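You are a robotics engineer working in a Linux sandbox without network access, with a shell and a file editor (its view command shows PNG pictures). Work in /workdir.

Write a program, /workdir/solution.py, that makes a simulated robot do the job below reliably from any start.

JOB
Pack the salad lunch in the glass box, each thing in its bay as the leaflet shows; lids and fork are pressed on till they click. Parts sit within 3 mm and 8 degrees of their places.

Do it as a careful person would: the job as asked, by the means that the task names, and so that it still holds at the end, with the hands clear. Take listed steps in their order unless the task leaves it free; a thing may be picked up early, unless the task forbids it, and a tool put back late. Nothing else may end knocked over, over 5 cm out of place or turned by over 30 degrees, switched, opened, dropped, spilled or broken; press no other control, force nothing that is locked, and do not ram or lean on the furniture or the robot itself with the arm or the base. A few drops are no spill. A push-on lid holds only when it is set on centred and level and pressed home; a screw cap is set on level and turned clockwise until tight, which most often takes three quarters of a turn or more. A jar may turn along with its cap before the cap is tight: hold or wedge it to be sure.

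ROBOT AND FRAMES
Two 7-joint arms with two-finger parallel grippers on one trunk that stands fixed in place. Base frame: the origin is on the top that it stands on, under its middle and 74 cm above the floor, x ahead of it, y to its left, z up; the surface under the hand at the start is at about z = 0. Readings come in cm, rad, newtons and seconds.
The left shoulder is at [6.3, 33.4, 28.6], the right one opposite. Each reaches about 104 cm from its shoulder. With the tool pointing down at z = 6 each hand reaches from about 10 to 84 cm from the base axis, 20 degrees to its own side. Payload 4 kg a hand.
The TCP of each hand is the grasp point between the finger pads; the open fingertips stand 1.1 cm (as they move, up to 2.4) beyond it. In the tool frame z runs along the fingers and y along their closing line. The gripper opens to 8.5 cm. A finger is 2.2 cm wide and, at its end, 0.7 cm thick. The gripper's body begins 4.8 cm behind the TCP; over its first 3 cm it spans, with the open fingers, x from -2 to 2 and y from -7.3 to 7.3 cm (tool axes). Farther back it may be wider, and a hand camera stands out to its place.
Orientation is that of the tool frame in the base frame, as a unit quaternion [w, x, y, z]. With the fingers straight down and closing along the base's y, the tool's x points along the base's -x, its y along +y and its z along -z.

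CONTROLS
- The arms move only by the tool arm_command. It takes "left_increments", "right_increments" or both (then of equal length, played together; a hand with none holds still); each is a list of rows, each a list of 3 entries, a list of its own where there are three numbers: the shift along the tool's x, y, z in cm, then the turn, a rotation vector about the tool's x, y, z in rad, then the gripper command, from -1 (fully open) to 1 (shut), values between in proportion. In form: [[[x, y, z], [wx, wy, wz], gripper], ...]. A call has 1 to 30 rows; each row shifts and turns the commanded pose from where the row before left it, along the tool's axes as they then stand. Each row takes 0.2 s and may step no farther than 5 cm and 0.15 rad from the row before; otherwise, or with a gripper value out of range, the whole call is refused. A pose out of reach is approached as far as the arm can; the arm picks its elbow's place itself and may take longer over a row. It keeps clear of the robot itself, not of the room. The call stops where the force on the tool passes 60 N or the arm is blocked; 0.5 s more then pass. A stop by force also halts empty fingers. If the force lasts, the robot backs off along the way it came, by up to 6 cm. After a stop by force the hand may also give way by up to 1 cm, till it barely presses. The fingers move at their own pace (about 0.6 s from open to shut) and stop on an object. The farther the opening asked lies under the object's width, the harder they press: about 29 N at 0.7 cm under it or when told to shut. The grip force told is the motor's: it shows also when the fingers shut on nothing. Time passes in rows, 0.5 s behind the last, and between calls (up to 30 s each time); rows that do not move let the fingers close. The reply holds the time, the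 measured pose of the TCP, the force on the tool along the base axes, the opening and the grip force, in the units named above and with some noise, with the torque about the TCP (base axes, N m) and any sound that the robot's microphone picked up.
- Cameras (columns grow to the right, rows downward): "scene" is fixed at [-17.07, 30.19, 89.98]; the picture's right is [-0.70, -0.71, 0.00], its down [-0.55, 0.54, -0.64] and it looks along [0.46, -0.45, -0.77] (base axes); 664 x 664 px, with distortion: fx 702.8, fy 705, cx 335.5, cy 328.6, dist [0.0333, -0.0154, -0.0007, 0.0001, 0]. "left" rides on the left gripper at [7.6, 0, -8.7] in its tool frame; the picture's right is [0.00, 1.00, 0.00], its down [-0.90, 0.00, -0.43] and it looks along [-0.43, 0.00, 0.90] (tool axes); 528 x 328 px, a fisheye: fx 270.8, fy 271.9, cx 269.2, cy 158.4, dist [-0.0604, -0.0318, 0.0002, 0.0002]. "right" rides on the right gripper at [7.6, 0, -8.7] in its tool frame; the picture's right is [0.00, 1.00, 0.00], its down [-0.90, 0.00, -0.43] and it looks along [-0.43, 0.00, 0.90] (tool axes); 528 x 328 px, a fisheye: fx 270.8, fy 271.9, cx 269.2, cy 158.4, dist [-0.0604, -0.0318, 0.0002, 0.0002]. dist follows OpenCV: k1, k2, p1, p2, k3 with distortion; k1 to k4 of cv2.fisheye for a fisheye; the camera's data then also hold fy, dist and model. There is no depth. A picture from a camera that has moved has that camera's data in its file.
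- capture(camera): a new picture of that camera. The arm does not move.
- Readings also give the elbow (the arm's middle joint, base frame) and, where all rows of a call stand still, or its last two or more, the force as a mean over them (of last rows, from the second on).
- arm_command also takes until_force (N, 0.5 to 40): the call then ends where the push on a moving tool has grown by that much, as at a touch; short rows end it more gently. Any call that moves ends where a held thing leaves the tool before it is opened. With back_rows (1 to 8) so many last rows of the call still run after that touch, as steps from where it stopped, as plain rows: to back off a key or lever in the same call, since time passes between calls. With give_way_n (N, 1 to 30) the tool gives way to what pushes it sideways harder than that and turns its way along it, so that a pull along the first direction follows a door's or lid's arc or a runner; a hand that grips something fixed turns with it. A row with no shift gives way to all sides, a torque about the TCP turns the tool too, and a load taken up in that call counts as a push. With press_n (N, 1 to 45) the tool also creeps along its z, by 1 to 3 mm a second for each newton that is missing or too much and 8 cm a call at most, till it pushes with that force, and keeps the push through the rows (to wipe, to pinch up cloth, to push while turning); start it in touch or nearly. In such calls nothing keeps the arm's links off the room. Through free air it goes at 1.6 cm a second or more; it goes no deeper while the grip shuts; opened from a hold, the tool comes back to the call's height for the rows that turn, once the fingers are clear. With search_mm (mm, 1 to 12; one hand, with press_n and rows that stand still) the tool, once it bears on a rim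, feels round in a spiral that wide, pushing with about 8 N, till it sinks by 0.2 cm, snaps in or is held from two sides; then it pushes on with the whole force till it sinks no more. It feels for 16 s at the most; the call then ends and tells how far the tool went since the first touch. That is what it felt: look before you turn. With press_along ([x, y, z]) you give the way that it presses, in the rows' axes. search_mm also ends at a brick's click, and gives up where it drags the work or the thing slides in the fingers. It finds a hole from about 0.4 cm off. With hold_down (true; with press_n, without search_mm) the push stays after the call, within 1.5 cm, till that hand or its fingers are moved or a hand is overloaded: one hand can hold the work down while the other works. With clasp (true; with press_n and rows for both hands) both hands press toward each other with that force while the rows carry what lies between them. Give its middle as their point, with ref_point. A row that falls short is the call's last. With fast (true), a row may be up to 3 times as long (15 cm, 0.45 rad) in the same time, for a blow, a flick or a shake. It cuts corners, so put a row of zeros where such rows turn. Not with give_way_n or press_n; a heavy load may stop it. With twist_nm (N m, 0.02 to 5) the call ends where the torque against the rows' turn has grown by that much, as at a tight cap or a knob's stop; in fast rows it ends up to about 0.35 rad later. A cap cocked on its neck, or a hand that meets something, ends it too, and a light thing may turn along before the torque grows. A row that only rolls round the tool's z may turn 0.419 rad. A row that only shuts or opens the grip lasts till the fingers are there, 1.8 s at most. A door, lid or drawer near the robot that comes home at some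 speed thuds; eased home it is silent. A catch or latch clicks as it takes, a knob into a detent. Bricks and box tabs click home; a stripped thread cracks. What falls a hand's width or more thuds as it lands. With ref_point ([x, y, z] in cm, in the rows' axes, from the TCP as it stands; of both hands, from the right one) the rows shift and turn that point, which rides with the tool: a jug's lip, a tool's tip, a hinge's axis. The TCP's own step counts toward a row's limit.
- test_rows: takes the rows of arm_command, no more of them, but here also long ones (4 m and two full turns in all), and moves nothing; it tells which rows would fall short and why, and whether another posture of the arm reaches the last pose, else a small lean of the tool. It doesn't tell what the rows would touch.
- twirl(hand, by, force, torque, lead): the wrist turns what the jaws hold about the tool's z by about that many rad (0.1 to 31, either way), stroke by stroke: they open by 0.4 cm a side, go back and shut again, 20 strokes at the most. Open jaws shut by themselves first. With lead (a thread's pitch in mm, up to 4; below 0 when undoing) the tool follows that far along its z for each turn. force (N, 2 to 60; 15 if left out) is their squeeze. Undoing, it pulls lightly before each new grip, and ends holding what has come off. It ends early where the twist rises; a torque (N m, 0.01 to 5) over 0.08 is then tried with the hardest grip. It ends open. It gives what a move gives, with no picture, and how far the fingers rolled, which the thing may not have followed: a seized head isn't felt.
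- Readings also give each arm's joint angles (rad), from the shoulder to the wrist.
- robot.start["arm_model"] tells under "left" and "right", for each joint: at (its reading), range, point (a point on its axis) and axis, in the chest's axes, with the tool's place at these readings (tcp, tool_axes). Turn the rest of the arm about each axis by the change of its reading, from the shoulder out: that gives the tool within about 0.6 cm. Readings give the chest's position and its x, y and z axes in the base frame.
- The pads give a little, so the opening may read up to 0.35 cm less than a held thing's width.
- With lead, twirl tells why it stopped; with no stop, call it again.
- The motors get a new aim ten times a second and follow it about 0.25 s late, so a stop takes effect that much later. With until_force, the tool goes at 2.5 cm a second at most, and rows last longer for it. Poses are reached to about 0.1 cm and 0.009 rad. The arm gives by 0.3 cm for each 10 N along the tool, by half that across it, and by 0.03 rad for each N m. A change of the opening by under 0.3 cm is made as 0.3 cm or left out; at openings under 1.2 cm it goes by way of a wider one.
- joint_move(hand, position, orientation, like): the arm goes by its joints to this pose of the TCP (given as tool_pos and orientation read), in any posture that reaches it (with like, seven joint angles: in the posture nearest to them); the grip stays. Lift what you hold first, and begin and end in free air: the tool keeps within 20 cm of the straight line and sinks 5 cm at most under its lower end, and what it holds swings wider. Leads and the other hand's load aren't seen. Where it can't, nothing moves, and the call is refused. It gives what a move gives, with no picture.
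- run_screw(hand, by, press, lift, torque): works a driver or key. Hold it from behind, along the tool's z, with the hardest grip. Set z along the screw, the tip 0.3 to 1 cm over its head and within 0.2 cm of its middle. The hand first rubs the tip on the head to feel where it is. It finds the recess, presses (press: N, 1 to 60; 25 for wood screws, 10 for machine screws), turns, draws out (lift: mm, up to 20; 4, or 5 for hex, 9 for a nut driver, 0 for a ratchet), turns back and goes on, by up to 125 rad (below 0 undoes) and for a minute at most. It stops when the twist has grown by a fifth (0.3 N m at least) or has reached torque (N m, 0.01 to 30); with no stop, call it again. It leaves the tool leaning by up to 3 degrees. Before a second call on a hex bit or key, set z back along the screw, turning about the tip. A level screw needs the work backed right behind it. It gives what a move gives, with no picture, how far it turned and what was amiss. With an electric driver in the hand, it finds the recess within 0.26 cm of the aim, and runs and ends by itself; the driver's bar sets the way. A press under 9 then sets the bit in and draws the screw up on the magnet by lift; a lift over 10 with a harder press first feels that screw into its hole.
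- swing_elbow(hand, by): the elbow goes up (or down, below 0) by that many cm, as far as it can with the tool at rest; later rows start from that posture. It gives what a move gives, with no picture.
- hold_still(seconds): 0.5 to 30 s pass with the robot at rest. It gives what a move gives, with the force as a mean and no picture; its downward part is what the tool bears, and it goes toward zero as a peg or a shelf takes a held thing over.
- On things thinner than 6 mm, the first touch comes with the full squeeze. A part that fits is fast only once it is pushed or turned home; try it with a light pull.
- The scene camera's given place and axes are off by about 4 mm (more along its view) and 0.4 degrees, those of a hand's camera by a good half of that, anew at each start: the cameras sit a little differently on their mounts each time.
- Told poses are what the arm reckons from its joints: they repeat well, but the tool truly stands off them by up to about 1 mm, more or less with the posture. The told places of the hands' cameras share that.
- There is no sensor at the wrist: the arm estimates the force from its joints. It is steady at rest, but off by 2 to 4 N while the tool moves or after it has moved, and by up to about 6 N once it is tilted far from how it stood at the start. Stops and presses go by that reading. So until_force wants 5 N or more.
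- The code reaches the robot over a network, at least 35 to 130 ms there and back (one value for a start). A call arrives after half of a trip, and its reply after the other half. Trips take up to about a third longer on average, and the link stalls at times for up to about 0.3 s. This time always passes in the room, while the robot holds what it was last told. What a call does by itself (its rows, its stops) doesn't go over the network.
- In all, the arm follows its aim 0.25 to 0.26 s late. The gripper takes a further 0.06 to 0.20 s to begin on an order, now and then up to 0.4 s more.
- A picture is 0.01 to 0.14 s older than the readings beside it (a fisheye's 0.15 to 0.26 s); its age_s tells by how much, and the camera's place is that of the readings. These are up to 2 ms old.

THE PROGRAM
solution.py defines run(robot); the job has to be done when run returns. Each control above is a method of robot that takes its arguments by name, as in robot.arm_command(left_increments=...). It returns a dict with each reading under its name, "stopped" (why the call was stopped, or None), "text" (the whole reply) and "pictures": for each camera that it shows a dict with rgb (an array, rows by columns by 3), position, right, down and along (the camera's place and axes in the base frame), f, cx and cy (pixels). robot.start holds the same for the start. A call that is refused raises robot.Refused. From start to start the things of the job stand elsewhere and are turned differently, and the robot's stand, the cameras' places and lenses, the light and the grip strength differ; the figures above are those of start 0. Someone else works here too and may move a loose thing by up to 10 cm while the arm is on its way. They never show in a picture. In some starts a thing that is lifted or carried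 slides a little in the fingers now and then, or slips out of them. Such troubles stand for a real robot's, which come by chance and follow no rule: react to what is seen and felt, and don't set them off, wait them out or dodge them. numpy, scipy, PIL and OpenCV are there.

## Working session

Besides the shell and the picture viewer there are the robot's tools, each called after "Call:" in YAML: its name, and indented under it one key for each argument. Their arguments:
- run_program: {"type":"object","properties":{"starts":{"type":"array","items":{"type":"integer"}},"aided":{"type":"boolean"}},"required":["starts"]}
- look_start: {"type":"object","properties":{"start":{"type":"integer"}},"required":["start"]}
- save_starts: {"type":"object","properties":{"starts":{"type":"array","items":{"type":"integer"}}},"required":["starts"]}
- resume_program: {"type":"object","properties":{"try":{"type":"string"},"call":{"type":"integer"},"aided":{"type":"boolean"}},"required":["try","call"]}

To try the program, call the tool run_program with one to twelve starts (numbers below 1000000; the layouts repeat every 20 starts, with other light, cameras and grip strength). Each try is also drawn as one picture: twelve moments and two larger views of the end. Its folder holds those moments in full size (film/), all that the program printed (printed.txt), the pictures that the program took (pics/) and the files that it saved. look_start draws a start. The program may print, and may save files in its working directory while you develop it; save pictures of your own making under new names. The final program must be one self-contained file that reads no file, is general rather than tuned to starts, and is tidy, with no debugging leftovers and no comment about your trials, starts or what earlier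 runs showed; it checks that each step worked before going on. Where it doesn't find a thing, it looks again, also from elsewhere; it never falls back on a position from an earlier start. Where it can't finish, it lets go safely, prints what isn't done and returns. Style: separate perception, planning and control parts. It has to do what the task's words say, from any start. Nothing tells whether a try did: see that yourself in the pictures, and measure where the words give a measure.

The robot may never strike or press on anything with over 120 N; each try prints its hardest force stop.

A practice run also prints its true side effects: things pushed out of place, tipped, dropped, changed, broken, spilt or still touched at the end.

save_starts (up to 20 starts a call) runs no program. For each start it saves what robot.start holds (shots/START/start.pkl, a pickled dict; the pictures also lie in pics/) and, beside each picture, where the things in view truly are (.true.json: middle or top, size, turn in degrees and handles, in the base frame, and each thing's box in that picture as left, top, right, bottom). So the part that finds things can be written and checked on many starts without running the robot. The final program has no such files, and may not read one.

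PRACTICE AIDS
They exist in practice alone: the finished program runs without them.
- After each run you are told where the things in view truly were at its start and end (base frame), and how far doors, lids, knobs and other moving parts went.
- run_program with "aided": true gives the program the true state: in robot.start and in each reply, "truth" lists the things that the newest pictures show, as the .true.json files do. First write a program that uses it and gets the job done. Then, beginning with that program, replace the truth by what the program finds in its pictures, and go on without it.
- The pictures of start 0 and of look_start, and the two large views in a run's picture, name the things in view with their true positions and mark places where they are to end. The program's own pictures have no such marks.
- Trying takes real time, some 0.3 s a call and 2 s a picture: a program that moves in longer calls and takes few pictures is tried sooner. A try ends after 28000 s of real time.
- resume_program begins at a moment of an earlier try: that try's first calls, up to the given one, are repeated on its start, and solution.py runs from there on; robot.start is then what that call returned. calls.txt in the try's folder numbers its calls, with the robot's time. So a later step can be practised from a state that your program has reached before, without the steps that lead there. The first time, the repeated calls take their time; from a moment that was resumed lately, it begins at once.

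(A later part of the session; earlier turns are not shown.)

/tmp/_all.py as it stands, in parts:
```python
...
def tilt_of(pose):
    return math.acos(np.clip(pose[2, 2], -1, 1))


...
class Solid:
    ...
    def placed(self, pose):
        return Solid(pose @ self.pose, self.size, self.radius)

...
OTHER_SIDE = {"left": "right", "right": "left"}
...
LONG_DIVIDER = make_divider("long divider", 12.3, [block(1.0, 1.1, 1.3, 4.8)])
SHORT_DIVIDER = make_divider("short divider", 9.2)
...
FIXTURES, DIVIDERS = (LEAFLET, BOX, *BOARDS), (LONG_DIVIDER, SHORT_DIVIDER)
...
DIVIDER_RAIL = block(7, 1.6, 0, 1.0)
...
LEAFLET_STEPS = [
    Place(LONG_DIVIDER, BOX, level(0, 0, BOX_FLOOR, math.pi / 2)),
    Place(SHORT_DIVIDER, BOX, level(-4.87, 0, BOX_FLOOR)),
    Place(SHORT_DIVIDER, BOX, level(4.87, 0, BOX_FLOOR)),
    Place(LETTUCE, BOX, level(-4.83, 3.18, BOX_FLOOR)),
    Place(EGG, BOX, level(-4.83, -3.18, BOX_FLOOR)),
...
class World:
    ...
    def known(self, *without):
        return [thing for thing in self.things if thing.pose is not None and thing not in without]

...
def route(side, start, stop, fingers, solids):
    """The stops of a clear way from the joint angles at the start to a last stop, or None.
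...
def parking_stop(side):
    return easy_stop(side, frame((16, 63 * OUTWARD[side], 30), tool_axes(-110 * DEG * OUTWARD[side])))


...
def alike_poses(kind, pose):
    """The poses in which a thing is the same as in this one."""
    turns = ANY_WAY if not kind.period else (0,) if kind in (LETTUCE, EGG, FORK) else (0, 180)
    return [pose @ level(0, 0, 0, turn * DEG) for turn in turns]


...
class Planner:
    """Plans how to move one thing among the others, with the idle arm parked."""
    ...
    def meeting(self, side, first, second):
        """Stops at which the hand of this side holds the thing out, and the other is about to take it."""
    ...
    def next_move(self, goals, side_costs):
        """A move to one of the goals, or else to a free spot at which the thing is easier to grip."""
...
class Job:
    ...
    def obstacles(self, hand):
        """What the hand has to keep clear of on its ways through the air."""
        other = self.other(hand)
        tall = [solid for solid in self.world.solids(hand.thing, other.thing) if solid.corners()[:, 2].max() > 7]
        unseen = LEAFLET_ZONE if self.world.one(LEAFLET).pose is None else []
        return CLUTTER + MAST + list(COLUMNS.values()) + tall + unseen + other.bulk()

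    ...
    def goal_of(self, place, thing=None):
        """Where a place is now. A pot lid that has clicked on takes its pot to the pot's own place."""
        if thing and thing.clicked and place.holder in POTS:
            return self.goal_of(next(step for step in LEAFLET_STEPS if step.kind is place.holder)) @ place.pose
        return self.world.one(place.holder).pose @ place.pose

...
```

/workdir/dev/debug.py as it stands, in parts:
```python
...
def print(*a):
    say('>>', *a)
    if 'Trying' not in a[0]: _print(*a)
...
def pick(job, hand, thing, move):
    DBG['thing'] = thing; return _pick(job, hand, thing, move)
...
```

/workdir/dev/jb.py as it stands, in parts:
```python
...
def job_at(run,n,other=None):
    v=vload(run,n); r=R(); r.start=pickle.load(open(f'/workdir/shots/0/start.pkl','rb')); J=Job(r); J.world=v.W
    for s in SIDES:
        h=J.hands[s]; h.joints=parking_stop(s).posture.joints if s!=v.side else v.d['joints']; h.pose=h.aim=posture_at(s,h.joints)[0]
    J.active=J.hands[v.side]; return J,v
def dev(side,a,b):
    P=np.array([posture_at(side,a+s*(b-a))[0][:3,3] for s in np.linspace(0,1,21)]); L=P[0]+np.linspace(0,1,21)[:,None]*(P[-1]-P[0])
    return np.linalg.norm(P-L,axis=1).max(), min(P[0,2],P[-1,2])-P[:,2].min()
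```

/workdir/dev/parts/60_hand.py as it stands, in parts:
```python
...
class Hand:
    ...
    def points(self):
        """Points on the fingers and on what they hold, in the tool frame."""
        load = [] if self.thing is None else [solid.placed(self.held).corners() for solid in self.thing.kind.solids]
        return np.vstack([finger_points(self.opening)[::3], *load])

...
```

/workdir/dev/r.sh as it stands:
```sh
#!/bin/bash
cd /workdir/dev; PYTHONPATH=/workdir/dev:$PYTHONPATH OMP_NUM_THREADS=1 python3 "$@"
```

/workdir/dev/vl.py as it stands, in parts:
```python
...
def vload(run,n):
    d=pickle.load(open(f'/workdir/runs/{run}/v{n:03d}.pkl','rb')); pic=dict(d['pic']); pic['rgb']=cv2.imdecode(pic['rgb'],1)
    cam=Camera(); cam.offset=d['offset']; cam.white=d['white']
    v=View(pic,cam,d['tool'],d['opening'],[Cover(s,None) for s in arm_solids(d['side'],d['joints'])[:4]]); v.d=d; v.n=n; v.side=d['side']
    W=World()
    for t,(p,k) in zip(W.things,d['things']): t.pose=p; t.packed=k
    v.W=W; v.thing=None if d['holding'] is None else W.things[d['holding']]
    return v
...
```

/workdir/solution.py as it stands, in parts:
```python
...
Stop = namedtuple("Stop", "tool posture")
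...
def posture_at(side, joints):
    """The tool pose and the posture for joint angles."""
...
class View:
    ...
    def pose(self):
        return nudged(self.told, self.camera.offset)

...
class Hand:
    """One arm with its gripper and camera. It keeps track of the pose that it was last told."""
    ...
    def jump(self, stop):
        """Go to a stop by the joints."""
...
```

```bash
cd /workdir/dev; cat parts/10_geometry.py debug.py inject.py build.sh inj.sh t22.py jb.py
```

```text
"""Pack the salad lunch: dividers, food, pots, pot lids, box lid and fork, as the leaflet shows.

Lengths are in cm, angles in rad, forces in N. A pose is a 4 x 4 matrix. The frame of a thing has
its origin under its middle, x along its length and z up.
"""
import functools
import itertools
import math
from collections import namedtuple

import cv2
import numpy as np
from scipy.sparse.csgraph import dijkstra
from scipy.spatial.distance import cdist
from scipy.spatial.transform import Rotation

# =============================================================================================
# Geometry
# =============================================================================================

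UP = np.array([0.0, 0.0, 1.0])
DEG = math.pi / 180


def unit(v):
    return v / (np.linalg.norm(v, axis=-1, keepdims=True) + 1e-12)


def rotation(vector):
    return cv2.Rodrigues(np.asarray(vector, float))[0]


def rotation_vector(matrix):
    return Rotation.from_matrix(matrix).as_rotvec()


def about_x(angle):
    c, s = math.cos(angle), math.sin(angle)
    return np.array([[1, 0, 0], [0, c, -s], [0, s, c]])


def about_y(angle):
    c, s = math.cos(angle), math.sin(angle)
    return np.array([[c, 0, s], [0, 1, 0], [-s, 0, c]])


def about_z(angle):
    c, s = math.cos(angle), math.sin(angle)
    return np.array([[c, -s, 0], [s, c, 0], [0, 0, 1]])


def frame(place=(0, 0, 0), axes=None):
    pose = np.eye(4)
    pose[:3, 3] = place
    if axes is not None:
        pose[:3, :3] = axes
    return pose


def level(x, y, z, yaw=0.0):
    return frame((x, y, z), about_z(yaw))


def inverse(pose):
    return frame(-pose[:3, :3].T @ pose[:3, 3], pose[:3, :3].T)


def transform(pose, points):
    return np.asarray(points, float) @ pose[:3, :3].T + pose[:3, 3]


def shifted(pose, shift):
    return frame(pose[:3, 3] + shift, pose[:3, :3])


def nudged(pose, step):
    """The pose moved by a shift and a rotation vector, both in its own axes."""
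    return pose @ frame(step[:3], rotation(step[3:]))


def difference(start, end):
    """The step that nudges start to end."""
    relative = inverse(start) @ end
    return np.r_[relative[:3, 3], rotation_vector(relative[:3, :3])]


def yaw_of(pose):
    return math.atan2(pose[1, 0], pose[0, 0])


def tilt_of(pose):
    return math.acos(np.clip(pose[2, 2], -1, 1))


def ramp(value, low, high):
    return np.clip((value - low) / (high - low), 0, 1)


def wrapped(angle, period=2 * math.pi):
    return (angle + period / 2) % period - period / 2


def tool_axes(yaw, lean=0.0):
    """Fingers down; the camera looks toward yaw, and lean tips the fingers that way too."""
    return about_z(yaw) @ about_y(math.pi - lean)


def rounded_outline(length, width, radius, z, centre=0.0, steps=6):
    """The corners of a rounded rectangle, anticlockwise."""
    points = []
    for quarter, (sx, sy) in enumerate(((1, 1), (-1, 1), (-1, -1), (1, -1))):
        for angle in (quarter + np.linspace(0, 1, steps if radius else 1)) * math.pi / 2:
            points.append((centre + sx * (length / 2 - radius) + radius * math.cos(angle),
                           sy * (width / 2 - radius) + radius * math.sin(angle), z))
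    return np.array(points)


def oval_outline(length, width, z, centre=0.0, steps=48):
    """Points round an ellipse, anticlockwise."""
    angles = np.arange(steps) * 2 * math.pi / steps
    return np.c_[centre + length / 2 * np.cos(angles), width / 2 * np.sin(angles), np.full(steps, z)]


class Solid:
    """A block with rounded upright edges, given by its middle and its size."""

    def __init__(self, pose, size, radius=0.0):
        self.pose, self.size, self.radius = pose, np.asarray(size, float), radius

    def placed(self, pose):
        return Solid(pose @ self.pose, self.size, self.radius)

    def distance(self, points):
        beyond = abs((points - self.pose[:3, 3]) @ self.pose[:3, :3]) - self.size / 2
        x, y, z = beyond[..., 0] + self.radius, beyond[..., 1] + self.radius, beyond[..., 2]
        side = (np.hypot(np.maximum(x, 0), np.maximum(y, 0)) + np.minimum(np.maximum(x, y), 0)
                - self.radius)
        return np.hypot(np.maximum(side, 0), np.maximum(z, 0)) + np.minimum(np.maximum(side, z), 0)

    def hides(self, eye, points, behind=False):
        """Which points it covers as seen from the eye; with behind, also those that it backs."""
        start, ray = (eye - self.pose[:3, 3]) @ self.pose[:3, :3], (points - eye) @ self.pose[:3, :3]
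        ray = np.where(abs(ray) < 1e-9, 1e-9, ray)
        middle, half = -start / ray, (self.size / 2 + 0.15) / abs(ray)
        enters, leaves = (middle - half).max(-1), (middle + half).min(-1)
        return (enters < leaves) & (leaves > 0) & (behind | (enters < 0.985))

    def corners(self):
        rings = [rounded_outline(*self.size[:2], self.radius, side * self.size[2] / 2, steps=3)
                 for side in (-1, 1)]
        points = np.vstack(rings + [(ring + np.roll(ring, 1, 0)) / 2 for ring in rings])
        return transform(self.pose, points)


def block(length, width, bottom, top, radius=0.0, x=0.0, y=0.0):
    return Solid(frame((x, y, (bottom + top) / 2)), (length, width, top - bottom), radius)


def nearby(solids, point, radius):
    return [solid for solid in solids if solid.distance(point) < radius]


def gap(points, radii, solids):
    """The least distance between balls and solids."""
    if not len(solids):
        return math.inf
    return min(float((solid.distance(points) - radii).min()) for solid in solids)



# ---- development hooks (never part of the final program) ----
import pickle, time, traceback, sys, zlib
np.set_printoptions(precision=2, suppress=True, linewidth=200)
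DBG = dict(truth=[], n=0, job=None, t=0.0)
TNAME = {BOX: 'glass lunch box', LONG_DIVIDER: 'long divider', SHORT_DIVIDER: 'short divider', LETTUCE: 'lettuce chunk', EGG: 'boiled egg half',
         DRESSING: 'dressing pot', BACON: 'bacon pot', POT_LID: 'pot lid', BOX_LID: 'lunch box lid', FORK: 'travel fork'}
LOG = open('log.txt', 'w'); _print = print
def say(*a): _print(f"#{DBG['calls']}", *a, flush=True, file=LOG)
def print(*a):
    say('>>', *a)
    if 'Trying' not in a[0]: _print(*a)
def vs_truth(kind, pose):
    ts = [t for t in DBG['truth'] if t['name'] == TNAME.get(kind)]
    if not ts or pose is None: return ''
    mid = transform(pose, kind.middle); t = min(ts, key=lambda t: np.linalg.norm(mid - t['centre']))
    dy = wrapped(yaw_of(pose) - t['yaw'] * DEG, 2 * math.pi if kind in (FORK, EGG, LETTUCE) else math.pi) / DEG * (kind.period > 0)
    return f"err {mid - t['centre']} y{dy:.0f} t{tilt_of(pose) / DEG:.0f}/{t['tilt']}"
class Spy:
    def __init__(s, robot): s.r = robot; s.start = robot.start; s.Refused = robot.Refused; DBG['calls'] = 0
    def __getattr__(s, name):
        def f(**kw):
            DBG['calls'] += 1
            rep = getattr(s.r, name)(**kw)
            DBG['t'] = rep.get('time', DBG['t'])
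            if name == 'capture': DBG['truth'] = rep.get('truth') or []; DBG['pic'] = rep['pictures'][kw['camera']]
            for l in rep['text'].split('\n'):
                if l.startswith('heard') or (l.startswith('stopped') and 'as much as was asked' not in l) or 'out of reach' in l: say('  !', name, l[:130])
            return rep
        return f
def hook(owner, name, after):
    old = owner[name] if isinstance(owner, dict) else getattr(owner, name)
    def new(*a, **k):
        t0 = time.process_time(); r = old(*a, **k); DBG['dt'] = time.process_time() - t0
        after(r, *a, **k); return r
    if isinstance(owner, dict): owner[name] = new
    else: setattr(owner, name, new)
def _look(view, hand):
    DBG['n'] += 1; view.n = DBG['n']; w = DBG['job'].world
    pic = dict(DBG['pic']); pic['rgb'] = cv2.imencode('.png', pic['rgb'])[1]
    pickle.dump(dict(pic=pic, side=hand.side, tool=view.tool, opening=view.opening, joints=hand.joints, truth=DBG['truth'], offset=hand.camera.offset, white=hand.camera.white,
                     things=[(t.pose, t.packed) for t in w.things], held=hand.held if hand.thing else None, holding=w.things.index(hand.thing) if hand.thing else None,
                     caller=[f.name for f in traceback.extract_stack()[-5:-2]]), open(f"v{view.n:03d}.pkl", 'wb'))
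hook(Hand, 'look', _look)
ids = lambda views: [v.n for v in views]
hook(World, 'search', lambda r, w, t, views, *a: (not r or DBG.get('ready') or (DBG['truth'] and 0)) and say('search', t.kind.name, r, ids(views)[-3:], t.middle if r else '', vs_truth(t.kind, t.pose)))
hook(Job, 'get_ready', lambda r, j: (DBG.update(ready=1), say('ready', [h.camera.offset.round(3) for h in j.hands.values()])))
hook(globals(), 'settle', lambda r, *a: DBG.update(score=(round(r.score, 2), r.count)))
hook(globals(), 'refit', lambda r, *a, **k: DBG.update(fit=(round(r.score, 2), r.count), fitpose=r.pose))
hook(World, 'measure', lambda r, w, t, views: say('measure', t.kind.name, r, ids(views), DBG['score'], t.middle, vs_truth(t.kind, t.pose)))
def _follow(r, w, t, views):
    if not r or (t.kind in (BOX, BOX_LID) and len(views) == 1 and DBG['job'].active.thing): say('  follow', t.kind.name, r, ids(views), DBG['fit'], vs_truth(t.kind, t.pose))
hook(World, 'follow', _follow)
def _move(m, p, goals, costs):
    if m is None: say('plan', p.kind.name, None, f"{DBG['dt']:.1f}s")
    elif max(costs.values()) > .3: say('plan', p.kind.name, m.side, 'HANDOVER' * bool(m.meeting), f'w{m.grasp.width:.1f}', 'final' if any(m.goal is g for g in goals) else f'stage {m.goal[:3,3]} t{tilt_of(m.goal)/DEG:.0f}', f"cost {m.grasp.cost:.1f}+{m.pick.cost:.1f}+{m.drop.cost:.1f} lean {math.acos(-m.pick.tool[2,2])/DEG:.0f}/{math.acos(min(1,-m.drop.tool[2,2]))/DEG:.0f} open {m.pick.opening:.1f}/{m.drop.opening:.1f} {DBG['dt']:.1f}s")
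hook(Planner, 'next_move', _move)
hook(Hand, 'close_on', lambda r, h, w, g: 0 and 1 or say('  grip', r, h.opening, h.squeeze, 'last look', DBG['n'], DBG['fit'], vs_truth(DBG['thing'].kind, DBG['thing'].pose)))
hook(Hand, 'slide', lambda r, h, t, *a: r or say('    touch', h.pose[:3, 3] - t[:3, 3], f'z {h.pose[2,3]:.2f}'))
hook(Hand, 'press_down', lambda r, h, f, t: say('  press', r, h.pose[:3, 3]))
_pick = Job.pick
def pick(job, hand, thing, move):
    DBG['thing'] = thing; return _pick(job, hand, thing, move)
Job.pick = pick
_let = Job.let_go
def let_go(job, hand, opening):
    t = hand.thing; say('  let go', 'off', transform(hand.pose @ hand.held, t.kind.middle) - t.middle, hand.opening, hand.squeeze); return _let(job, hand, opening)
Job.let_go = let_go
_lower = Job.lower
def lower(job, hand, goal, site, final):
    held = hand.held; r = _lower(job, hand, goal, site, final)
    if not r: say('  lower blocked at', (hand.pose @ held)[:3, 3] - goal[:3, 3])
    return r
Job.lower = lower
def run(robot):
    job = DBG['job'] = Job(Spy(robot))
    try: job.run()
    except Exception: traceback.print_exc(file=sys.stdout); traceback.print_exc(file=LOG)
    say('pictures', DBG['n'], 'cpu', round(time.process_time()))
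hook(Hand, 'wipe', lambda r, h, s, f: say('  WIPE', s, 'to', h.pose[:3, 3]))
# practice only: let things fall on the way, to exercise the recovery
_set_down = Job.set_down
RNG = []
def set_down(job, hand, move, goals, place):
    thing = hand.thing
    if not RNG: RNG.append(np.random.default_rng(int(job.hands['left'].robot.start['left_tool_pos'][0] * 100) + SEED))
    rng = RNG[0]
    if place and not thing.dropped and not thing.clicked and rng.random() < DROP(thing.kind) and math.dist(thing.origin[:2, 3], move.goal[:2, 3]) > 3:
        d = (move.drop.high.tool[:3, 3] - hand.aim[:3, 3]) * (1, 1, 0); d *= rng.uniform(.1, 1.0) ** 1.5; n = max(1, int(np.linalg.norm(d) / 3.2) + 1)
        step = (d / n @ hand.aim[:3, :3]).tolist(); op = float(np.clip(1 - 2 * (hand.width + 1.3) / 8.5, -1, 1)); grip = hand.grip
        hand.play([[step, [0, 0, 0], grip]] * max(n - 2, 0) + [[step, [0, 0, 0], op]] * min(n + 1, 3)); hand.aim = hand.pose
        hand.play([[[0, 0, 0], [0, 0, 0], op]] * 2); hand.play(hand.still_rows(2)); say('INJECTED drop of', thing.kind.name, hand.pose[:3, 3])
        raise Trouble('it slipped out')
    return _set_down(job, hand, move, goals, place)
Job.set_down = set_down
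#!/bin/bash
cd /workdir/dev
if [ "$1" = final ]; then cat parts/[0-9]*.py > ../solution.py; else cat parts/[0-9]*.py debug.py > ../solution.py; fi
python3 -m py_compile ../solution.py && wc -l ../solution.py
#!/bin/bash
# inj.sh 'python lines'
cd /workdir/dev; (cat parts/[0-9]*.py debug.py inject.py; echo "SEED=0"; echo "$1") > ../solution.py; python3 -m py_compile ../solution.py
from jb import *
for run,n,kind in (('022_start2',25,LONG_DIVIDER),('022_start9',25,LONG_DIVIDER),('022_start15',53,SHORT_DIVIDER),('021_start9',30,LONG_DIVIDER),('021_start2',38,LONG_DIVIDER),('023_start16',122,FORK)):
    J,v=job_at(run,n); W=J.world; W.rails=[DIVIDER_RAIL.placed(t.pose) for t in vload(run,17).W.known() if t.kind in DIVIDERS]
    th=[t for t in W.known() if t.kind is kind and not t.packed]
    if not th: print(run,'none'); continue
    th=max(th,key=lambda t:tilt_of(t.pose)); P=Planner(W,th); t0=time.time(); D=P.drags(); t1=time.time()
    s=P.best_stroke(D[:60:5],dict(left=0,right=0))
    print(run,th.middle,round(tilt_of(th.pose)/DEG),round(yaw_of(th.pose)/DEG),len(D),D[:1],s and (s.side,s.shift,s.site.tool[:3,2],round(s.site.cost,1)),f'{t1-t0:.1f} {time.time()-t1:.1f}')
    if kind is FORK:
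        m=P.next_move(alike_poses(FORK,J.goal_of(LEAFLET_STEPS[-1])),dict(left=0,right=0)); print(m and (m.side,m.pick.tool[:3,2],m.goal[:3,3],m.meeting is not None))
        th.pose=FORK.turned(J.goal_of(LEAFLET_STEPS[-1]),about_x(math.pi)); t0=time.time()
        m=Planner(W,th).next_move(alike_poses(FORK,J.goal_of(LEAFLET_STEPS[-1])),dict(left=0,right=0)); print(m and (m.side,m.pick.tool[:3,2],m.goal[:3,2:],m.meeting is not None),time.time()-t0)
from vl import *
class R:
    Refused=Exception
def job_at(run,n,other=None):
    v=vload(run,n); r=R(); r.start=pickle.load(open(f'/workdir/shots/0/start.pkl','rb')); J=Job(r); J.world=v.W
    for s in SIDES:
        h=J.hands[s]; h.joints=parking_stop(s).posture.joints if s!=v.side else v.d['joints']; h.pose=h.aim=posture_at(s,h.joints)[0]
    J.active=J.hands[v.side]; return J,v
def dev(side,a,b):
    P=np.array([posture_at(side,a+s*(b-a))[0][:3,3] for s in np.linspace(0,1,21)]); L=P[0]+np.linspace(0,1,21)[:,None]*(P[-1]-P[0])
    return np.linalg.norm(P-L,axis=1).max(), min(P[0,2],P[-1,2])-P[:,2].min()
```

```bash
cd /workdir/runs; grep -h "refused" 02[1-4]_*/log.txt | cut -c1-260 | sort | uniq -c | sort -rn | head; sed -n '466,472p' 024_start2/calls.txt | cut -c1-400; ls 024_start2 | head -5; ls 024_start2 | grep -v "^v" 
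```

```text
      2 <run_path>.Trouble: a move was refused: it found no way there; nothing moved
      2     raise Trouble(f"a move was refused: {refusal}") from refusal
      1 #534 >> Trying again, since a move was refused: it found no way there; nothing moved.
      1 #502 >> Trying again, since a move was refused: it found no way there; nothing moved.
      1 #470 >> Trying again, since a move was refused: it found no way there; nothing moved.
      1 #170 >> Trying again, since a move was refused: it found no way there; nothing moved.
      1 #123 >> Trying again, since a move was refused: it found no way there; nothing moved.
      1 #122 >> Trying again, since a move was refused: it found no way there; nothing moved.
466 1179.7 s arm_command
467 1181.1 s arm_command
468 1182.3 s arm_command
469 1184.3 s arm_command
470 1185.4 s joint_move
471 1187.6 s arm_command
472 1188.5 s arm_command
calls.txt
film
film.png
log.txt
pics
calls.txt
film
film.png
log.txt
pics
printed.txt
solution.py
```

```bash
cd /workdir/runs; grep -n -B6 -A3 "found no way" 024_start2/log.txt | cut -c1-200 | head -50;  grep -n -B6 -A3 "found no way" 024_start15/log.txt | cut -c1-200; grep -n -B6 -A3 "found no way" 023_start1/log.txt | cut -c1-200; grep -l "found no way" 0*/log.txt
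```

```text
84-#435 >> Trying again, since the arm stopped: stopped in row 3 (left hand): the held thing left the tool; the commanded pose is now the measured one.
85-#446 search short divider True [90, 91, 92] [31.53 33.34  1.47] err [0.13 0.04 0.07] y0 t90/90
86-#453 measure short divider True [93, 94] (0.81, 178) [31.5  33.31  1.41] err [0.1  0.01 0.01] y0 t90/90
87-#459 measure short divider True [93, 94, 95, 96] (0.86, 340) [31.51 33.31  1.41] err [0.11 0.01 0.01] y0 t90/90
88-#459 plan short divider left HANDOVER w4.8 final cost 1.7+1.3+0.0 lean 0/10 open 6.2/1.5 2.6s
89-#467   grip True 4.81 23.4 last look 97 (0.73, 100) err [ 0.09 -0.01  0.01] y0 t90/90
90:#470 >> Trying again, since a move was refused: it found no way there; nothing moved.
91-#475     touch [-0.01 -0.03  0.59] z 3.35
92-#475   let go off [-0.01 -0.02 -0.01] 4.81 23.3
93-#485 measure short divider True [98, 99] (0.83, 178) [31.5  33.34  1.41] err [0.1  0.04 0.01] y0 t90/90
94-#491 measure short divider True [98, 99, 100, 101] (0.85, 340) [31.5  33.33  1.41] err [0.1  0.03 0.01] y0 t90/90
95-#491 plan short divider left HANDOVER w4.8 final cost 1.7+1.3+0.0 lean 0/10 open 6.2/1.5 2.4s
96-#499   grip True 4.81 22.5 last look 102 (0.71, 100) err [0.09 0.   0.01] y0 t90/90
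97:#502 >> Trying again, since a move was refused: it found no way there; nothing moved.
98-#507     touch [-0.   -0.03  0.6 ] z 3.34
99-#507   let go off [-0.   -0.03  0.  ] 4.81 22.3
100-#517 measure short divider True [103, 104] (0.83, 178) [31.5  33.32  1.41] err [0.1  0.02 0.01] y-0 t90/90
101-#523 measure short divider True [103, 104, 105, 106] (0.86, 341) [31.51 33.33  1.41] err [0.11 0.03 0.01] y-0 t90/90
102-#523 plan short divider left HANDOVER w4.8 final cost 1.7+1.3+0.0 lean 0/10 open 6.2/1.5 3.7s
103-#531   grip True 4.81 23.0 last look 107 (0.71, 100) err [0.09 0.05 0.01] y-0 t90/90
104:#534 >> Trying again, since a move was refused: it found no way there; nothing moved.
105-#539     touch [0.   0.01 0.61] z 3.38
106-#539   let go off [0.   0.02 0.01] 4.81 22.9
107-#549 measure short divider True [108, 109] (0.83, 178) [31.49 33.39  1.41] err [ 0.09 -0.01  0.01] y-0 t90/90
7-#88 search long divider True [20, 21, 22] [34.06 34.11  1.92] err [-0.04  0.01  0.12] y-0 t90/90
8-#95 measure long divider True [23, 24] (0.84, 187) [34.05 34.1   1.86] err [-0.05  0.    0.06] y-0 t90/90
9-#101 measure long divider True [23, 24, 25, 26] (0.82, 344) [34.08 34.1   1.88] err [-0.02 -0.    0.08] y-0 t90/90
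10-#101 plan long divider left HANDOVER w4.8 final cost 2.9+0.8+0.0 lean 15/0 open 6.8/1.8 4.8s
11-#109   grip True 4.8 15.5 last look 27 (0.8, 78) err [-0.01  0.02  0.08] y-0 t90/90
12-#117   grip True 1.13 25.7 last look 27 (0.8, 78) err [ -4.04 -34.07  17.18] y17 t45/90
13:#122 >> Trying again, since a move was refused: it found no way there; nothing moved.
14-#127     touch [0.04 0.   0.64] z 4.80
15-#127   let go off [ 0.05 -0.01  0.04] 1.13 25.8
16-#137 measure long divider True [28, 29] (0.81, 193) [ 41.84 -37.4    0.73] err [-0.16 -0.    0.13] y-1 t90/90
11-#136 search long divider True [34, 35, 36] [37.37 34.61  3.56] err [ 0.07  0.01 -0.04] y-0 t11/10
12-#143 measure long divider True [37, 38] (0.86, 134) [37.34 34.6   3.5 ] err [ 0.04 -0.   -0.1 ] y-0 t11/10
13-#149 measure long divider True [37, 38, 39, 40] (0.75, 255) [37.35 34.6   3.53] err [ 0.05 -0.   -0.07] y-0 t11/10
14-#149 plan long divider left HANDOVER w0.3 final cost 2.9+0.0+0.0 lean 15/20 open 2.3/1.8 2.1s
15-#157   grip True 0.33 36.7 last look 41 (0.64, 77) err [ 0.07 -0.01 -0.07] y-0 t11/10
16-#165   grip True 1.11 42.0 last look 41 (0.64, 77) err [ -7.37 -34.63  15.33] y-76 t5/10
17:#170 >> Trying again, since a move was refused: it found no way there; nothing moved.
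18-#176     touch [-0.09  0.05  0.6 ] z 4.73
19-#176   let go off [-0.08  0.06  0.  ] 1.11 41.5
20-#186 measure long divider True [42, 43] (0.69, 176) [ 17.83 -45.85   2.4 ] err [ 0.03  0.05 -0.  ] y0 t0/0
020_start9/log.txt
021_start15/log.txt
021_start9/log.txt
023_start1/log.txt
024_start15/log.txt
024_start2/log.txt
024_start3/log.txt
```

```bash
cd /workdir/dev; cat vl.py | head -30; cat > t23.py <<'E'
from jb import *
for run,n,kind,pl in (('024_start2',96,SHORT_DIVIDER,2),('024_start15',26,LONG_DIVIDER,0),('023_start1',40,LONG_DIVIDER,0)):
    J,v=job_at(run,n); W=J.world; W.rails=[DIVIDER_RAIL.placed(t.pose) for t in vload(run,17).W.known() if t.kind in DIVIDERS]
    th=[t for t in W.known() if t.kind is kind and not t.packed]
    th=max(th,key=lambda t:tilt_of(t.pose)); P=Planner(W,th)
    for pl in ([1,2] if kind is SHORT_DIVIDER else [0]):
        m=P.next_move(alike_poses(kind,J.goal_of(LEAFLET_STEPS[pl])),dict(left=0,right=0.7))
        g,t=J.hands[m.side],J.hands[OTHER_SIDE[m.side]]
        def go(h,stop):
            for s in route(h.side,h.joints,stop,h.points(),J.obstacles(h)):
                print('  ',h.side,h.joints.round(2),'->',s.posture.joints.round(2),s.tool[:3,3].round(1),s.tool[:3,2].round(2),np.round(dev(h.side,h.joints,s.posture.joints),1))
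                h.joints=s.posture.joints; h.pose=h.aim=s.tool
        g.joints=m.pick.high.posture.joints; g.pose=m.pick.high.tool
        t.joints=parking_stop(t.side).posture.joints
        print(run); go(g,m.meeting.giver); go(t,m.meeting.taker); go(g,parking_stop(g.side)); go(t,m.drop.high)
E
./r.sh t23.py
```

```text
from lib import *
NAME={v:k for k,v in KIND.items()}
def vload(run,n):
    d=pickle.load(open(f'/workdir/runs/{run}/v{n:03d}.pkl','rb')); pic=dict(d['pic']); pic['rgb']=cv2.imdecode(pic['rgb'],1)
    cam=Camera(); cam.offset=d['offset']; cam.white=d['white']
    v=View(pic,cam,d['tool'],d['opening'],[Cover(s,None) for s in arm_solids(d['side'],d['joints'])[:4]]); v.d=d; v.n=n; v.side=d['side']
    W=World()
    for t,(p,k) in zip(W.things,d['things']): t.pose=p; t.packed=k
    v.W=W; v.thing=None if d['holding'] is None else W.things[d['holding']]
    return v
def truth_of(v,kind,near):
    ts=[t for t in v.d['truth'] if t['name']==NAME.get(kind)]
    return min(ts,key=lambda t:np.linalg.norm(near-t['centre'])) if ts else None
024_start2Traceback (most recent call last):
  File "/workdir/dev/t23.py", line 15, in <module>
    print(run); go(g,m.meeting.giver); go(t,m.meeting.taker); go(g,parking_stop(g.side)); go(t,m.drop.high)
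                     ^^^^^^^^^^^^^^^
AttributeError: 'NoneType' object has no attribute 'giver'
```

```bash
cd /workdir/dev; sed -i 's/        g,t=J.hands\[m.side\]/        if not m.meeting: m=P.best_handover(th.pose,alike_poses(kind,J.goal_of(LEAFLET_STEPS[pl])))\n        g,t=J.hands[m.side]/' t23.py; ./r.sh t23.py; sed -n 85,130p ../runs/024_start2/log.txt | grep -c . ; grep -E "plan" ../runs/024_start2/log.txt | cut -c1-150
```

```text
33
#66 plan long divider left  w1.1 final cost 0.0+0.1+0.1 lean 0/0 open 3.1/1.8 0.0s
#93 plan long divider left  w1.1 final cost 0.6+0.0+0.0 lean 20/20 open 3.1/1.8 0.1s
#128 plan short divider left  w0.3 final cost 0.3+0.0+0.0 lean 10/10 open 2.3/1.5 0.0s
#155 plan short divider left  w0.3 final cost 0.0+0.4+0.2 lean 0/0 open 2.3/1.5 0.0s
#192 plan short divider left  w0.3 final cost 0.0+0.1+0.0 lean 0/0 open 2.3/1.5 0.0s
#215 plan short divider None 2.5s
#228 plan short divider None 2.4s
#248 plan short divider None 2.5s
#255 plan short divider None 2.9s
#268 plan short divider None 2.6s
#288 plan short divider None 2.4s
#308 plan short divider None 2.4s
#315 plan short divider None 2.6s
#328 plan short divider None 2.8s
#348 plan short divider right HANDOVER w4.8 final cost 1.7+1.4+0.0 lean 0/10 open 5.7/1.5 3.5s
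#377 plan short divider right HANDOVER w4.8 final cost 1.7+0.9+0.0 lean 0/10 open 6.8/1.5 3.1s
#406 plan short divider None 2.8s
#426 plan short divider left HANDOVER w4.8 final cost 2.2+0.7+0.0 lean 0/0 open 6.8/1.5 3.3s
#459 plan short divider left HANDOVER w4.8 final cost 1.7+1.3+0.0 lean 0/10 open 6.2/1.5 2.6s
#491 plan short divider left HANDOVER w4.8 final cost 1.7+1.3+0.0 lean 0/10 open 6.2/1.5 2.4s
#523 plan short divider left HANDOVER w4.8 final cost 1.7+1.3+0.0 lean 0/10 open 6.2/1.5 3.7s
#555 plan short divider left HANDOVER w4.8 final cost 2.2+1.1+0.0 lean 0/0 open 6.2/1.5 3.2sTraceback (most recent call last):
  File "/workdir/dev/t23.py", line 9, in <module>
    g,t=J.hands[m.side],J.hands[OTHER_SIDE[m.side]]
                ^^^^^^
AttributeError: 'NoneType' object has no attribute 'side'
```

```bash
cd /workdir/dev; sed -i "s/('024_start2',96/('024_start2',97/; s/('024_start15',26/('024_start15',27/; s/('023_start1',40/('023_start1',41/; s/        g,t=J.hands\[m.side\]/        if not m: print(run,pl,'none',th.middle); continue\n        g,t=J.hands[m.side]/; s/        if not m.meeting: m=P/        if not m or not m.meeting: m=P/" t23.py; ./r.sh t23.py
```

```text
024_start2 1 none [31.511 33.309  1.412]
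024_start2
   left [-0.01  0.26 -0.    2.24  0.    0.64  0.  ] -> [ 0.36  0.27  0.    2.32 -1.34  0.75 -2.37] [32.   1.4 20.4] [-0.   -0.71 -0.71] [2.8 0.1]
   right [-1.25  0.04 -0.    1.84  0.    1.26  0.03] -> [-0.55  0.12 -0.    2.   -0.51  1.11  0.29] [ 39.5 -37.5  26.1] [ 0.21  0.39 -0.9 ] [4.1 0. ]
   right [-0.55  0.12 -0.    2.   -0.51  1.11  0.29] -> [ 0.15  0.2  -0.    2.17 -1.03  0.95  0.56] [36.  -6.6 25.6] [ 0.    0.71 -0.71] [3.3 0. ]
   left [ 0.36  0.27  0.    2.32 -1.34  0.75 -2.37] -> [-0.45  0.16 -0.    2.08 -0.67  1.   -1.17] [41.5 32.  24.3] [ 0.24 -0.47 -0.85] [4.2 0. ]
   left [-0.45  0.16 -0.    2.08 -0.67  1.   -1.17] -> [-1.25  0.04 -0.    1.84  0.    1.26  0.03] [16. 63. 30.] [-0. -0. -1.] [5.5 0. ]
   right [ 0.15  0.2  -0.    2.17 -1.03  0.95  0.56] -> [ 1.03  0.49 -0.    1.72 -0.    0.92  0.54] [29.   5.7 15.7] [ 0.  0. -1.] [3.3 0. ]
024_start15
   left [ 0.46  0.57  0.64  1.87 -0.3   1.07 -2.69] -> [ 0.29  0.3  -0.    2.23 -1.23  0.8  -2.45] [35.3  2.2 21.2] [ 0.   -0.71 -0.71] [4.1 0.5]
   right [-1.25  0.04 -0.    1.84  0.    1.26  0.03] -> [-0.53  0.06 -0.    2.08 -0.53  1.09 -1.14] [ 37.4 -35.3  26. ] [ 0.21  0.4  -0.89] [4.4 0. ]
   right [-0.53  0.06 -0.    2.08 -0.53  1.09 -1.14] -> [ 0.19  0.07 -0.    2.32 -1.07  0.92 -2.31] [30.  -6.6 25.6] [ 0.    0.71 -0.71] [3.4 0. ]
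   left [ 0.29  0.3  -0.    2.23 -1.23  0.8  -2.45] -> [-0.48  0.17 -0.    2.03 -0.62  1.03 -1.21] [41.9 34.3 24.5] [ 0.23 -0.44 -0.87] [3.9 0. ]
   left [-0.48  0.17 -0.    2.03 -0.62  1.03 -1.21] -> [-1.25  0.04 -0.    1.84  0.    1.26  0.03] [16. 63. 30.] [-0. -0. -1.] [5. 0.]
   right [ 0.19  0.07 -0.    2.32 -1.07  0.92 -2.31] -> [ 1.09  0.59  0.    1.56 -0.    1.    1.92] [29.  11.1 15.8] [-0. -0. -1.] [3. 0.]
023_start1
   left [ 0.19  0.45  0.    1.86  0.23  1.02 -0.09] -> [ 0.66  0.14  0.    2.1  -0.3   0.76 -2.03] [30.   6.2 20.8] [-0.   -0.26 -0.97] [2.3 0. ]
   right [-1.25  0.04 -0.    1.84  0.    1.26  0.03] -> [-0.24  0.07 -0.    1.86 -0.11  1.12 -1.1 ] [ 41.  -38.4  28.8] [ 0.11  0.08 -0.99] [4.9 0. ]
   right [-0.24  0.07 -0.    1.86 -0.11  1.12 -1.1 ] -> [ 0.77  0.11 -0.    1.87 -0.22  0.99 -2.23] [30.  -1.9 28.1] [-0.    0.26 -0.97] [5.2 0. ]
   left [ 0.66  0.14  0.    2.1  -0.3   0.76 -2.03] -> [-0.29  0.09 -0.    1.97 -0.15  1.01 -1.  ] [39.5 39.  25. ] [ 0.11 -0.1  -0.99] [4.5 0. ]
   left [-0.29  0.09 -0.    1.97 -0.15  1.01 -1.  ] -> [-1.25  0.04 -0.    1.84  0.    1.26  0.03] [16. 63. 30.] [-0. -0. -1.] [4.7 0. ]
   right [ 0.77  0.11 -0.    1.87 -0.22  0.99 -2.23] -> [1.12 0.55 0.   1.7  0.22 1.19 0.51] [28.2 -1.6 15.7] [ 0.06 -0.34 -0.94] [0.7 0. ]
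```

```bash
cd /workdir/dev; cat > /tmp/x.py <<'E'
def run(robot):
    h=Hand(robot,'left'); print(h.joints,h.pose[:3,3],h.opening)
    a=h.joints.copy(); b=np.array([0.36,0.27,0,2.32,-1.34,0.75,-2.37])
    def go(a,b,d=0):
        try:
            h.jump(Stop(*posture_at('left',b))); print(' '*d,'ok',h.joints.round(2),h.pose[:3,3].round(1))
        except Trouble as e:
            print(' '*d,'refused',b.round(2))
            if d<4: go(a,(a+b)/2,d+1); go((a+b)/2,b,d+1)
    go(a,b)
E
cat parts/[0-9]*.py /tmp/x.py > ../solution.py
```

```text
(no output)
```

Call:
resume_program:
  try: "024_start2"
  call: 469
  aided: true

```text
start 2: the program ran to its end; ended at 1188 s after 1 calls; force stops 0; side effects: lunch short1 is still touched; picture: runs/025_start2/film.png
truly, at the start (base frame, cm): glass lunch box middle [28.9, 10.5, 3.2], turned -90.0 degrees; long divider middle [33.9, 49.1, 3.6], turned 2.0 degrees; short divider middle [34.1, 43.8, 3.6], turned 2.0 degrees; short divider middle [34.4, 38.5, 3.6], turned 2.0 degrees; lettuce chunk middle [39.4, 27.3, 3.1], turned 83.0 degrees; boiled egg half middle [29.1, 25.9, 2.3], turned -133.0 degrees; dressing pot middle [37.0, -3.7, 2.9], turned 81.0 degrees; bacon pot middle [26.9, -9.2, 2.9], turned -116.0 degrees; pot lid middle [8.4, -16.3, 0.6], turned 154.0 degrees; pot lid middle [28.9, -18.9, 1.8], turned -164.0 degrees; lunch box lid middle [42.9, -26.1, 2.4], turned 92.0 degrees; travel fork middle [23.8, 43.0, 1.7], turned -86.0 degrees; prep board middle [32.4, 38.5, 1.1], turned -88.0 degrees; lunch leaflet middle [59.0, 13.9, 13.3], turned -93.0 degrees; prep board middle [32.9, -18.0, 0.6], turned -93.0 degrees
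truly, at the end (base frame, cm): glass lunch box middle [28.9, 10.5, 3.2], turned -90.0 degrees; long divider middle [29.0, 10.5, 3.1], turned 0.0 degrees; short divider middle [29.1, -0.1, 19.2], turned 0.0 degrees; short divider middle [28.9, 15.4, 3.1], turned -90.0 degrees; lettuce chunk middle [39.4, 27.3, 3.1], turned 83.0 degrees; boiled egg half middle [29.1, 25.9, 2.3], turned -133.0 degrees; dressing pot middle [37.0, -3.7, 2.9], turned 81.0 degrees; bacon pot middle [26.9, -9.2, 2.9], turned -116.0 degrees; pot lid middle [8.4, -16.3, 0.6], turned 154.0 degrees; pot lid middle [28.9, -18.9, 1.8], turned -164.0 degrees; lunch box lid middle [42.9, -26.1, 2.4], turned 92.0 degrees; travel fork middle [23.7, 43.0, 1.7], turned -86.0 degrees; prep board middle [32.9, -18.0, 0.6], turned -93.0 degrees; lunch leaflet middle [59.0, 13.9, 13.3], turned -93.0 degrees; prep board middle [32.4, 38.6, 1.1], turned -88.0 degrees
[ 0.812  0.342  1.04   2.3   -0.452  0.714 -2.594] [34.34 33.32 13.18] 4.81
 ok [ 0.36  0.27  0.    2.32 -1.34  0.76 -2.36] [31.9  1.2 20.6]
```

```bash
cd /workdir/dev; cat > /tmp/x.py <<'E'
def run(robot):
    h=Hand(robot,'right'); print(h.joints,h.pose[:3,3],h.opening, Hand(robot,'left').joints)
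    a=h.joints.copy(); b=np.array([1.09,0.59,0,1.56,0,1.0,1.92])
    def go(a,b,d=0):
        try:
            h.jump(Stop(*posture_at('right',b))); print(' '*d,'ok',h.joints.round(2),h.pose[:3,3].round(1))
        except Trouble as e:
            print(' '*d,'refused',b.round(2))
            if d<4: go(a,(a+b)/2,d+1); go((a+b)/2,b,d+1)
    go(a,b)
E
cat parts/[0-9]*.py /tmp/x.py > ../solution.py; sed -n 117,123p ../runs/024_start15/calls.txt
```

```text
117 280.2 s arm_command
118 281.4 s arm_command
119 283.3 s arm_command
120 287.9 s joint_move
121 292.4 s joint_move
122 302.4 s joint_move
123 304.9 s arm_command
```

Call:
resume_program:
  try: "024_start15"
  call: 121

```text
start 15: the program ran to its end; ended at 308 s after 3 calls; force stops 0; side effects: lunch divider is still touched; picture: runs/026_start15/film.png
truly, at the start (base frame, cm): glass lunch box middle [29.0, 11.1, 3.2], turned -98.0 degrees; long divider middle [34.4, 49.4, 3.6], turned -3.0 degrees; short divider middle [34.1, 44.1, 3.6], turned -3.0 degrees; short divider middle [33.8, 38.8, 3.6], turned -3.0 degrees; lettuce chunk middle [30.3, 28.6, 3.1], turned -114.0 degrees; boiled egg half middle [22.8, 31.7, 2.3], turned -105.0 degrees; dressing pot middle [23.1, -6.0, 2.9], turned -90.0 degrees; bacon pot middle [23.1, -13.5, 2.9], turned -90.0 degrees; pot lid middle [15.3, -21.8, 0.6], turned -124.0 degrees; pot lid middle [25.0, -29.7, 1.8], turned -135.0 degrees; lunch box lid middle [36.7, -18.0, 2.6], turned -90.0 degrees; travel fork middle [23.7, 44.3, 1.7], turned -91.0 degrees; prep board middle [31.9, -18.0, 0.6], turned -90.0 degrees; lunch leaflet middle [57.7, 17.6, 13.3], turned -85.0 degrees; prep board middle [31.8, 39.0, 1.1], turned -93.0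 degrees
truly, at the end (base frame, cm): glass lunch box middle [29.0, 11.1, 3.2], turned -98.0 degrees; long divider middle [29.1, 10.9, 13.0], turned -7.0 degrees; short divider middle [34.1, 44.2, 3.6], turned -3.0 degrees; short divider middle [33.8, 38.9, 3.6], turned -3.0 degrees; lettuce chunk middle [30.3, 28.6, 3.1], turned -113.0 degrees; boiled egg half middle [22.8, 31.7, 2.3], turned -104.0 degrees; dressing pot middle [23.1, -6.0, 2.9], turned -90.0 degrees; bacon pot middle [23.1, -13.5, 2.9], turned -90.0 degrees; pot lid middle [15.3, -21.8, 0.6], turned -124.0 degrees; pot lid middle [25.0, -29.7, 1.8], turned -135.0 degrees; lunch box lid middle [36.7, -18.0, 2.6], turned -90.0 degrees; travel fork middle [23.7, 44.3, 1.7], turned -91.0 degrees; lunch leaflet middle [57.7, 17.6, 13.3], turned -85.0 degrees; prep board middle [31.8, 39.1, 1.1], turned -93.0 degrees; prep board middle [31.9, -18.0, 0.6], turned -90.0 degrees
[ 0.29   0.236 -0.098  2.375 -1.368  0.712 -2.091] [30.   -1.6  20.64] 1.13 [-0.977  0.033  0.295  1.85  -0.017  1.258  0.052]
 refused [1.09 0.59 0.   1.56 0.   1.   1.92]
  ok [ 0.67  0.41 -0.08  1.96 -0.67  0.85 -0.1 ] [25.2  4.6 17.5]
  ok [ 1.05  0.59 -0.05  1.56  0.04  1.    1.89] [28.9 10.8 15.4]
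```

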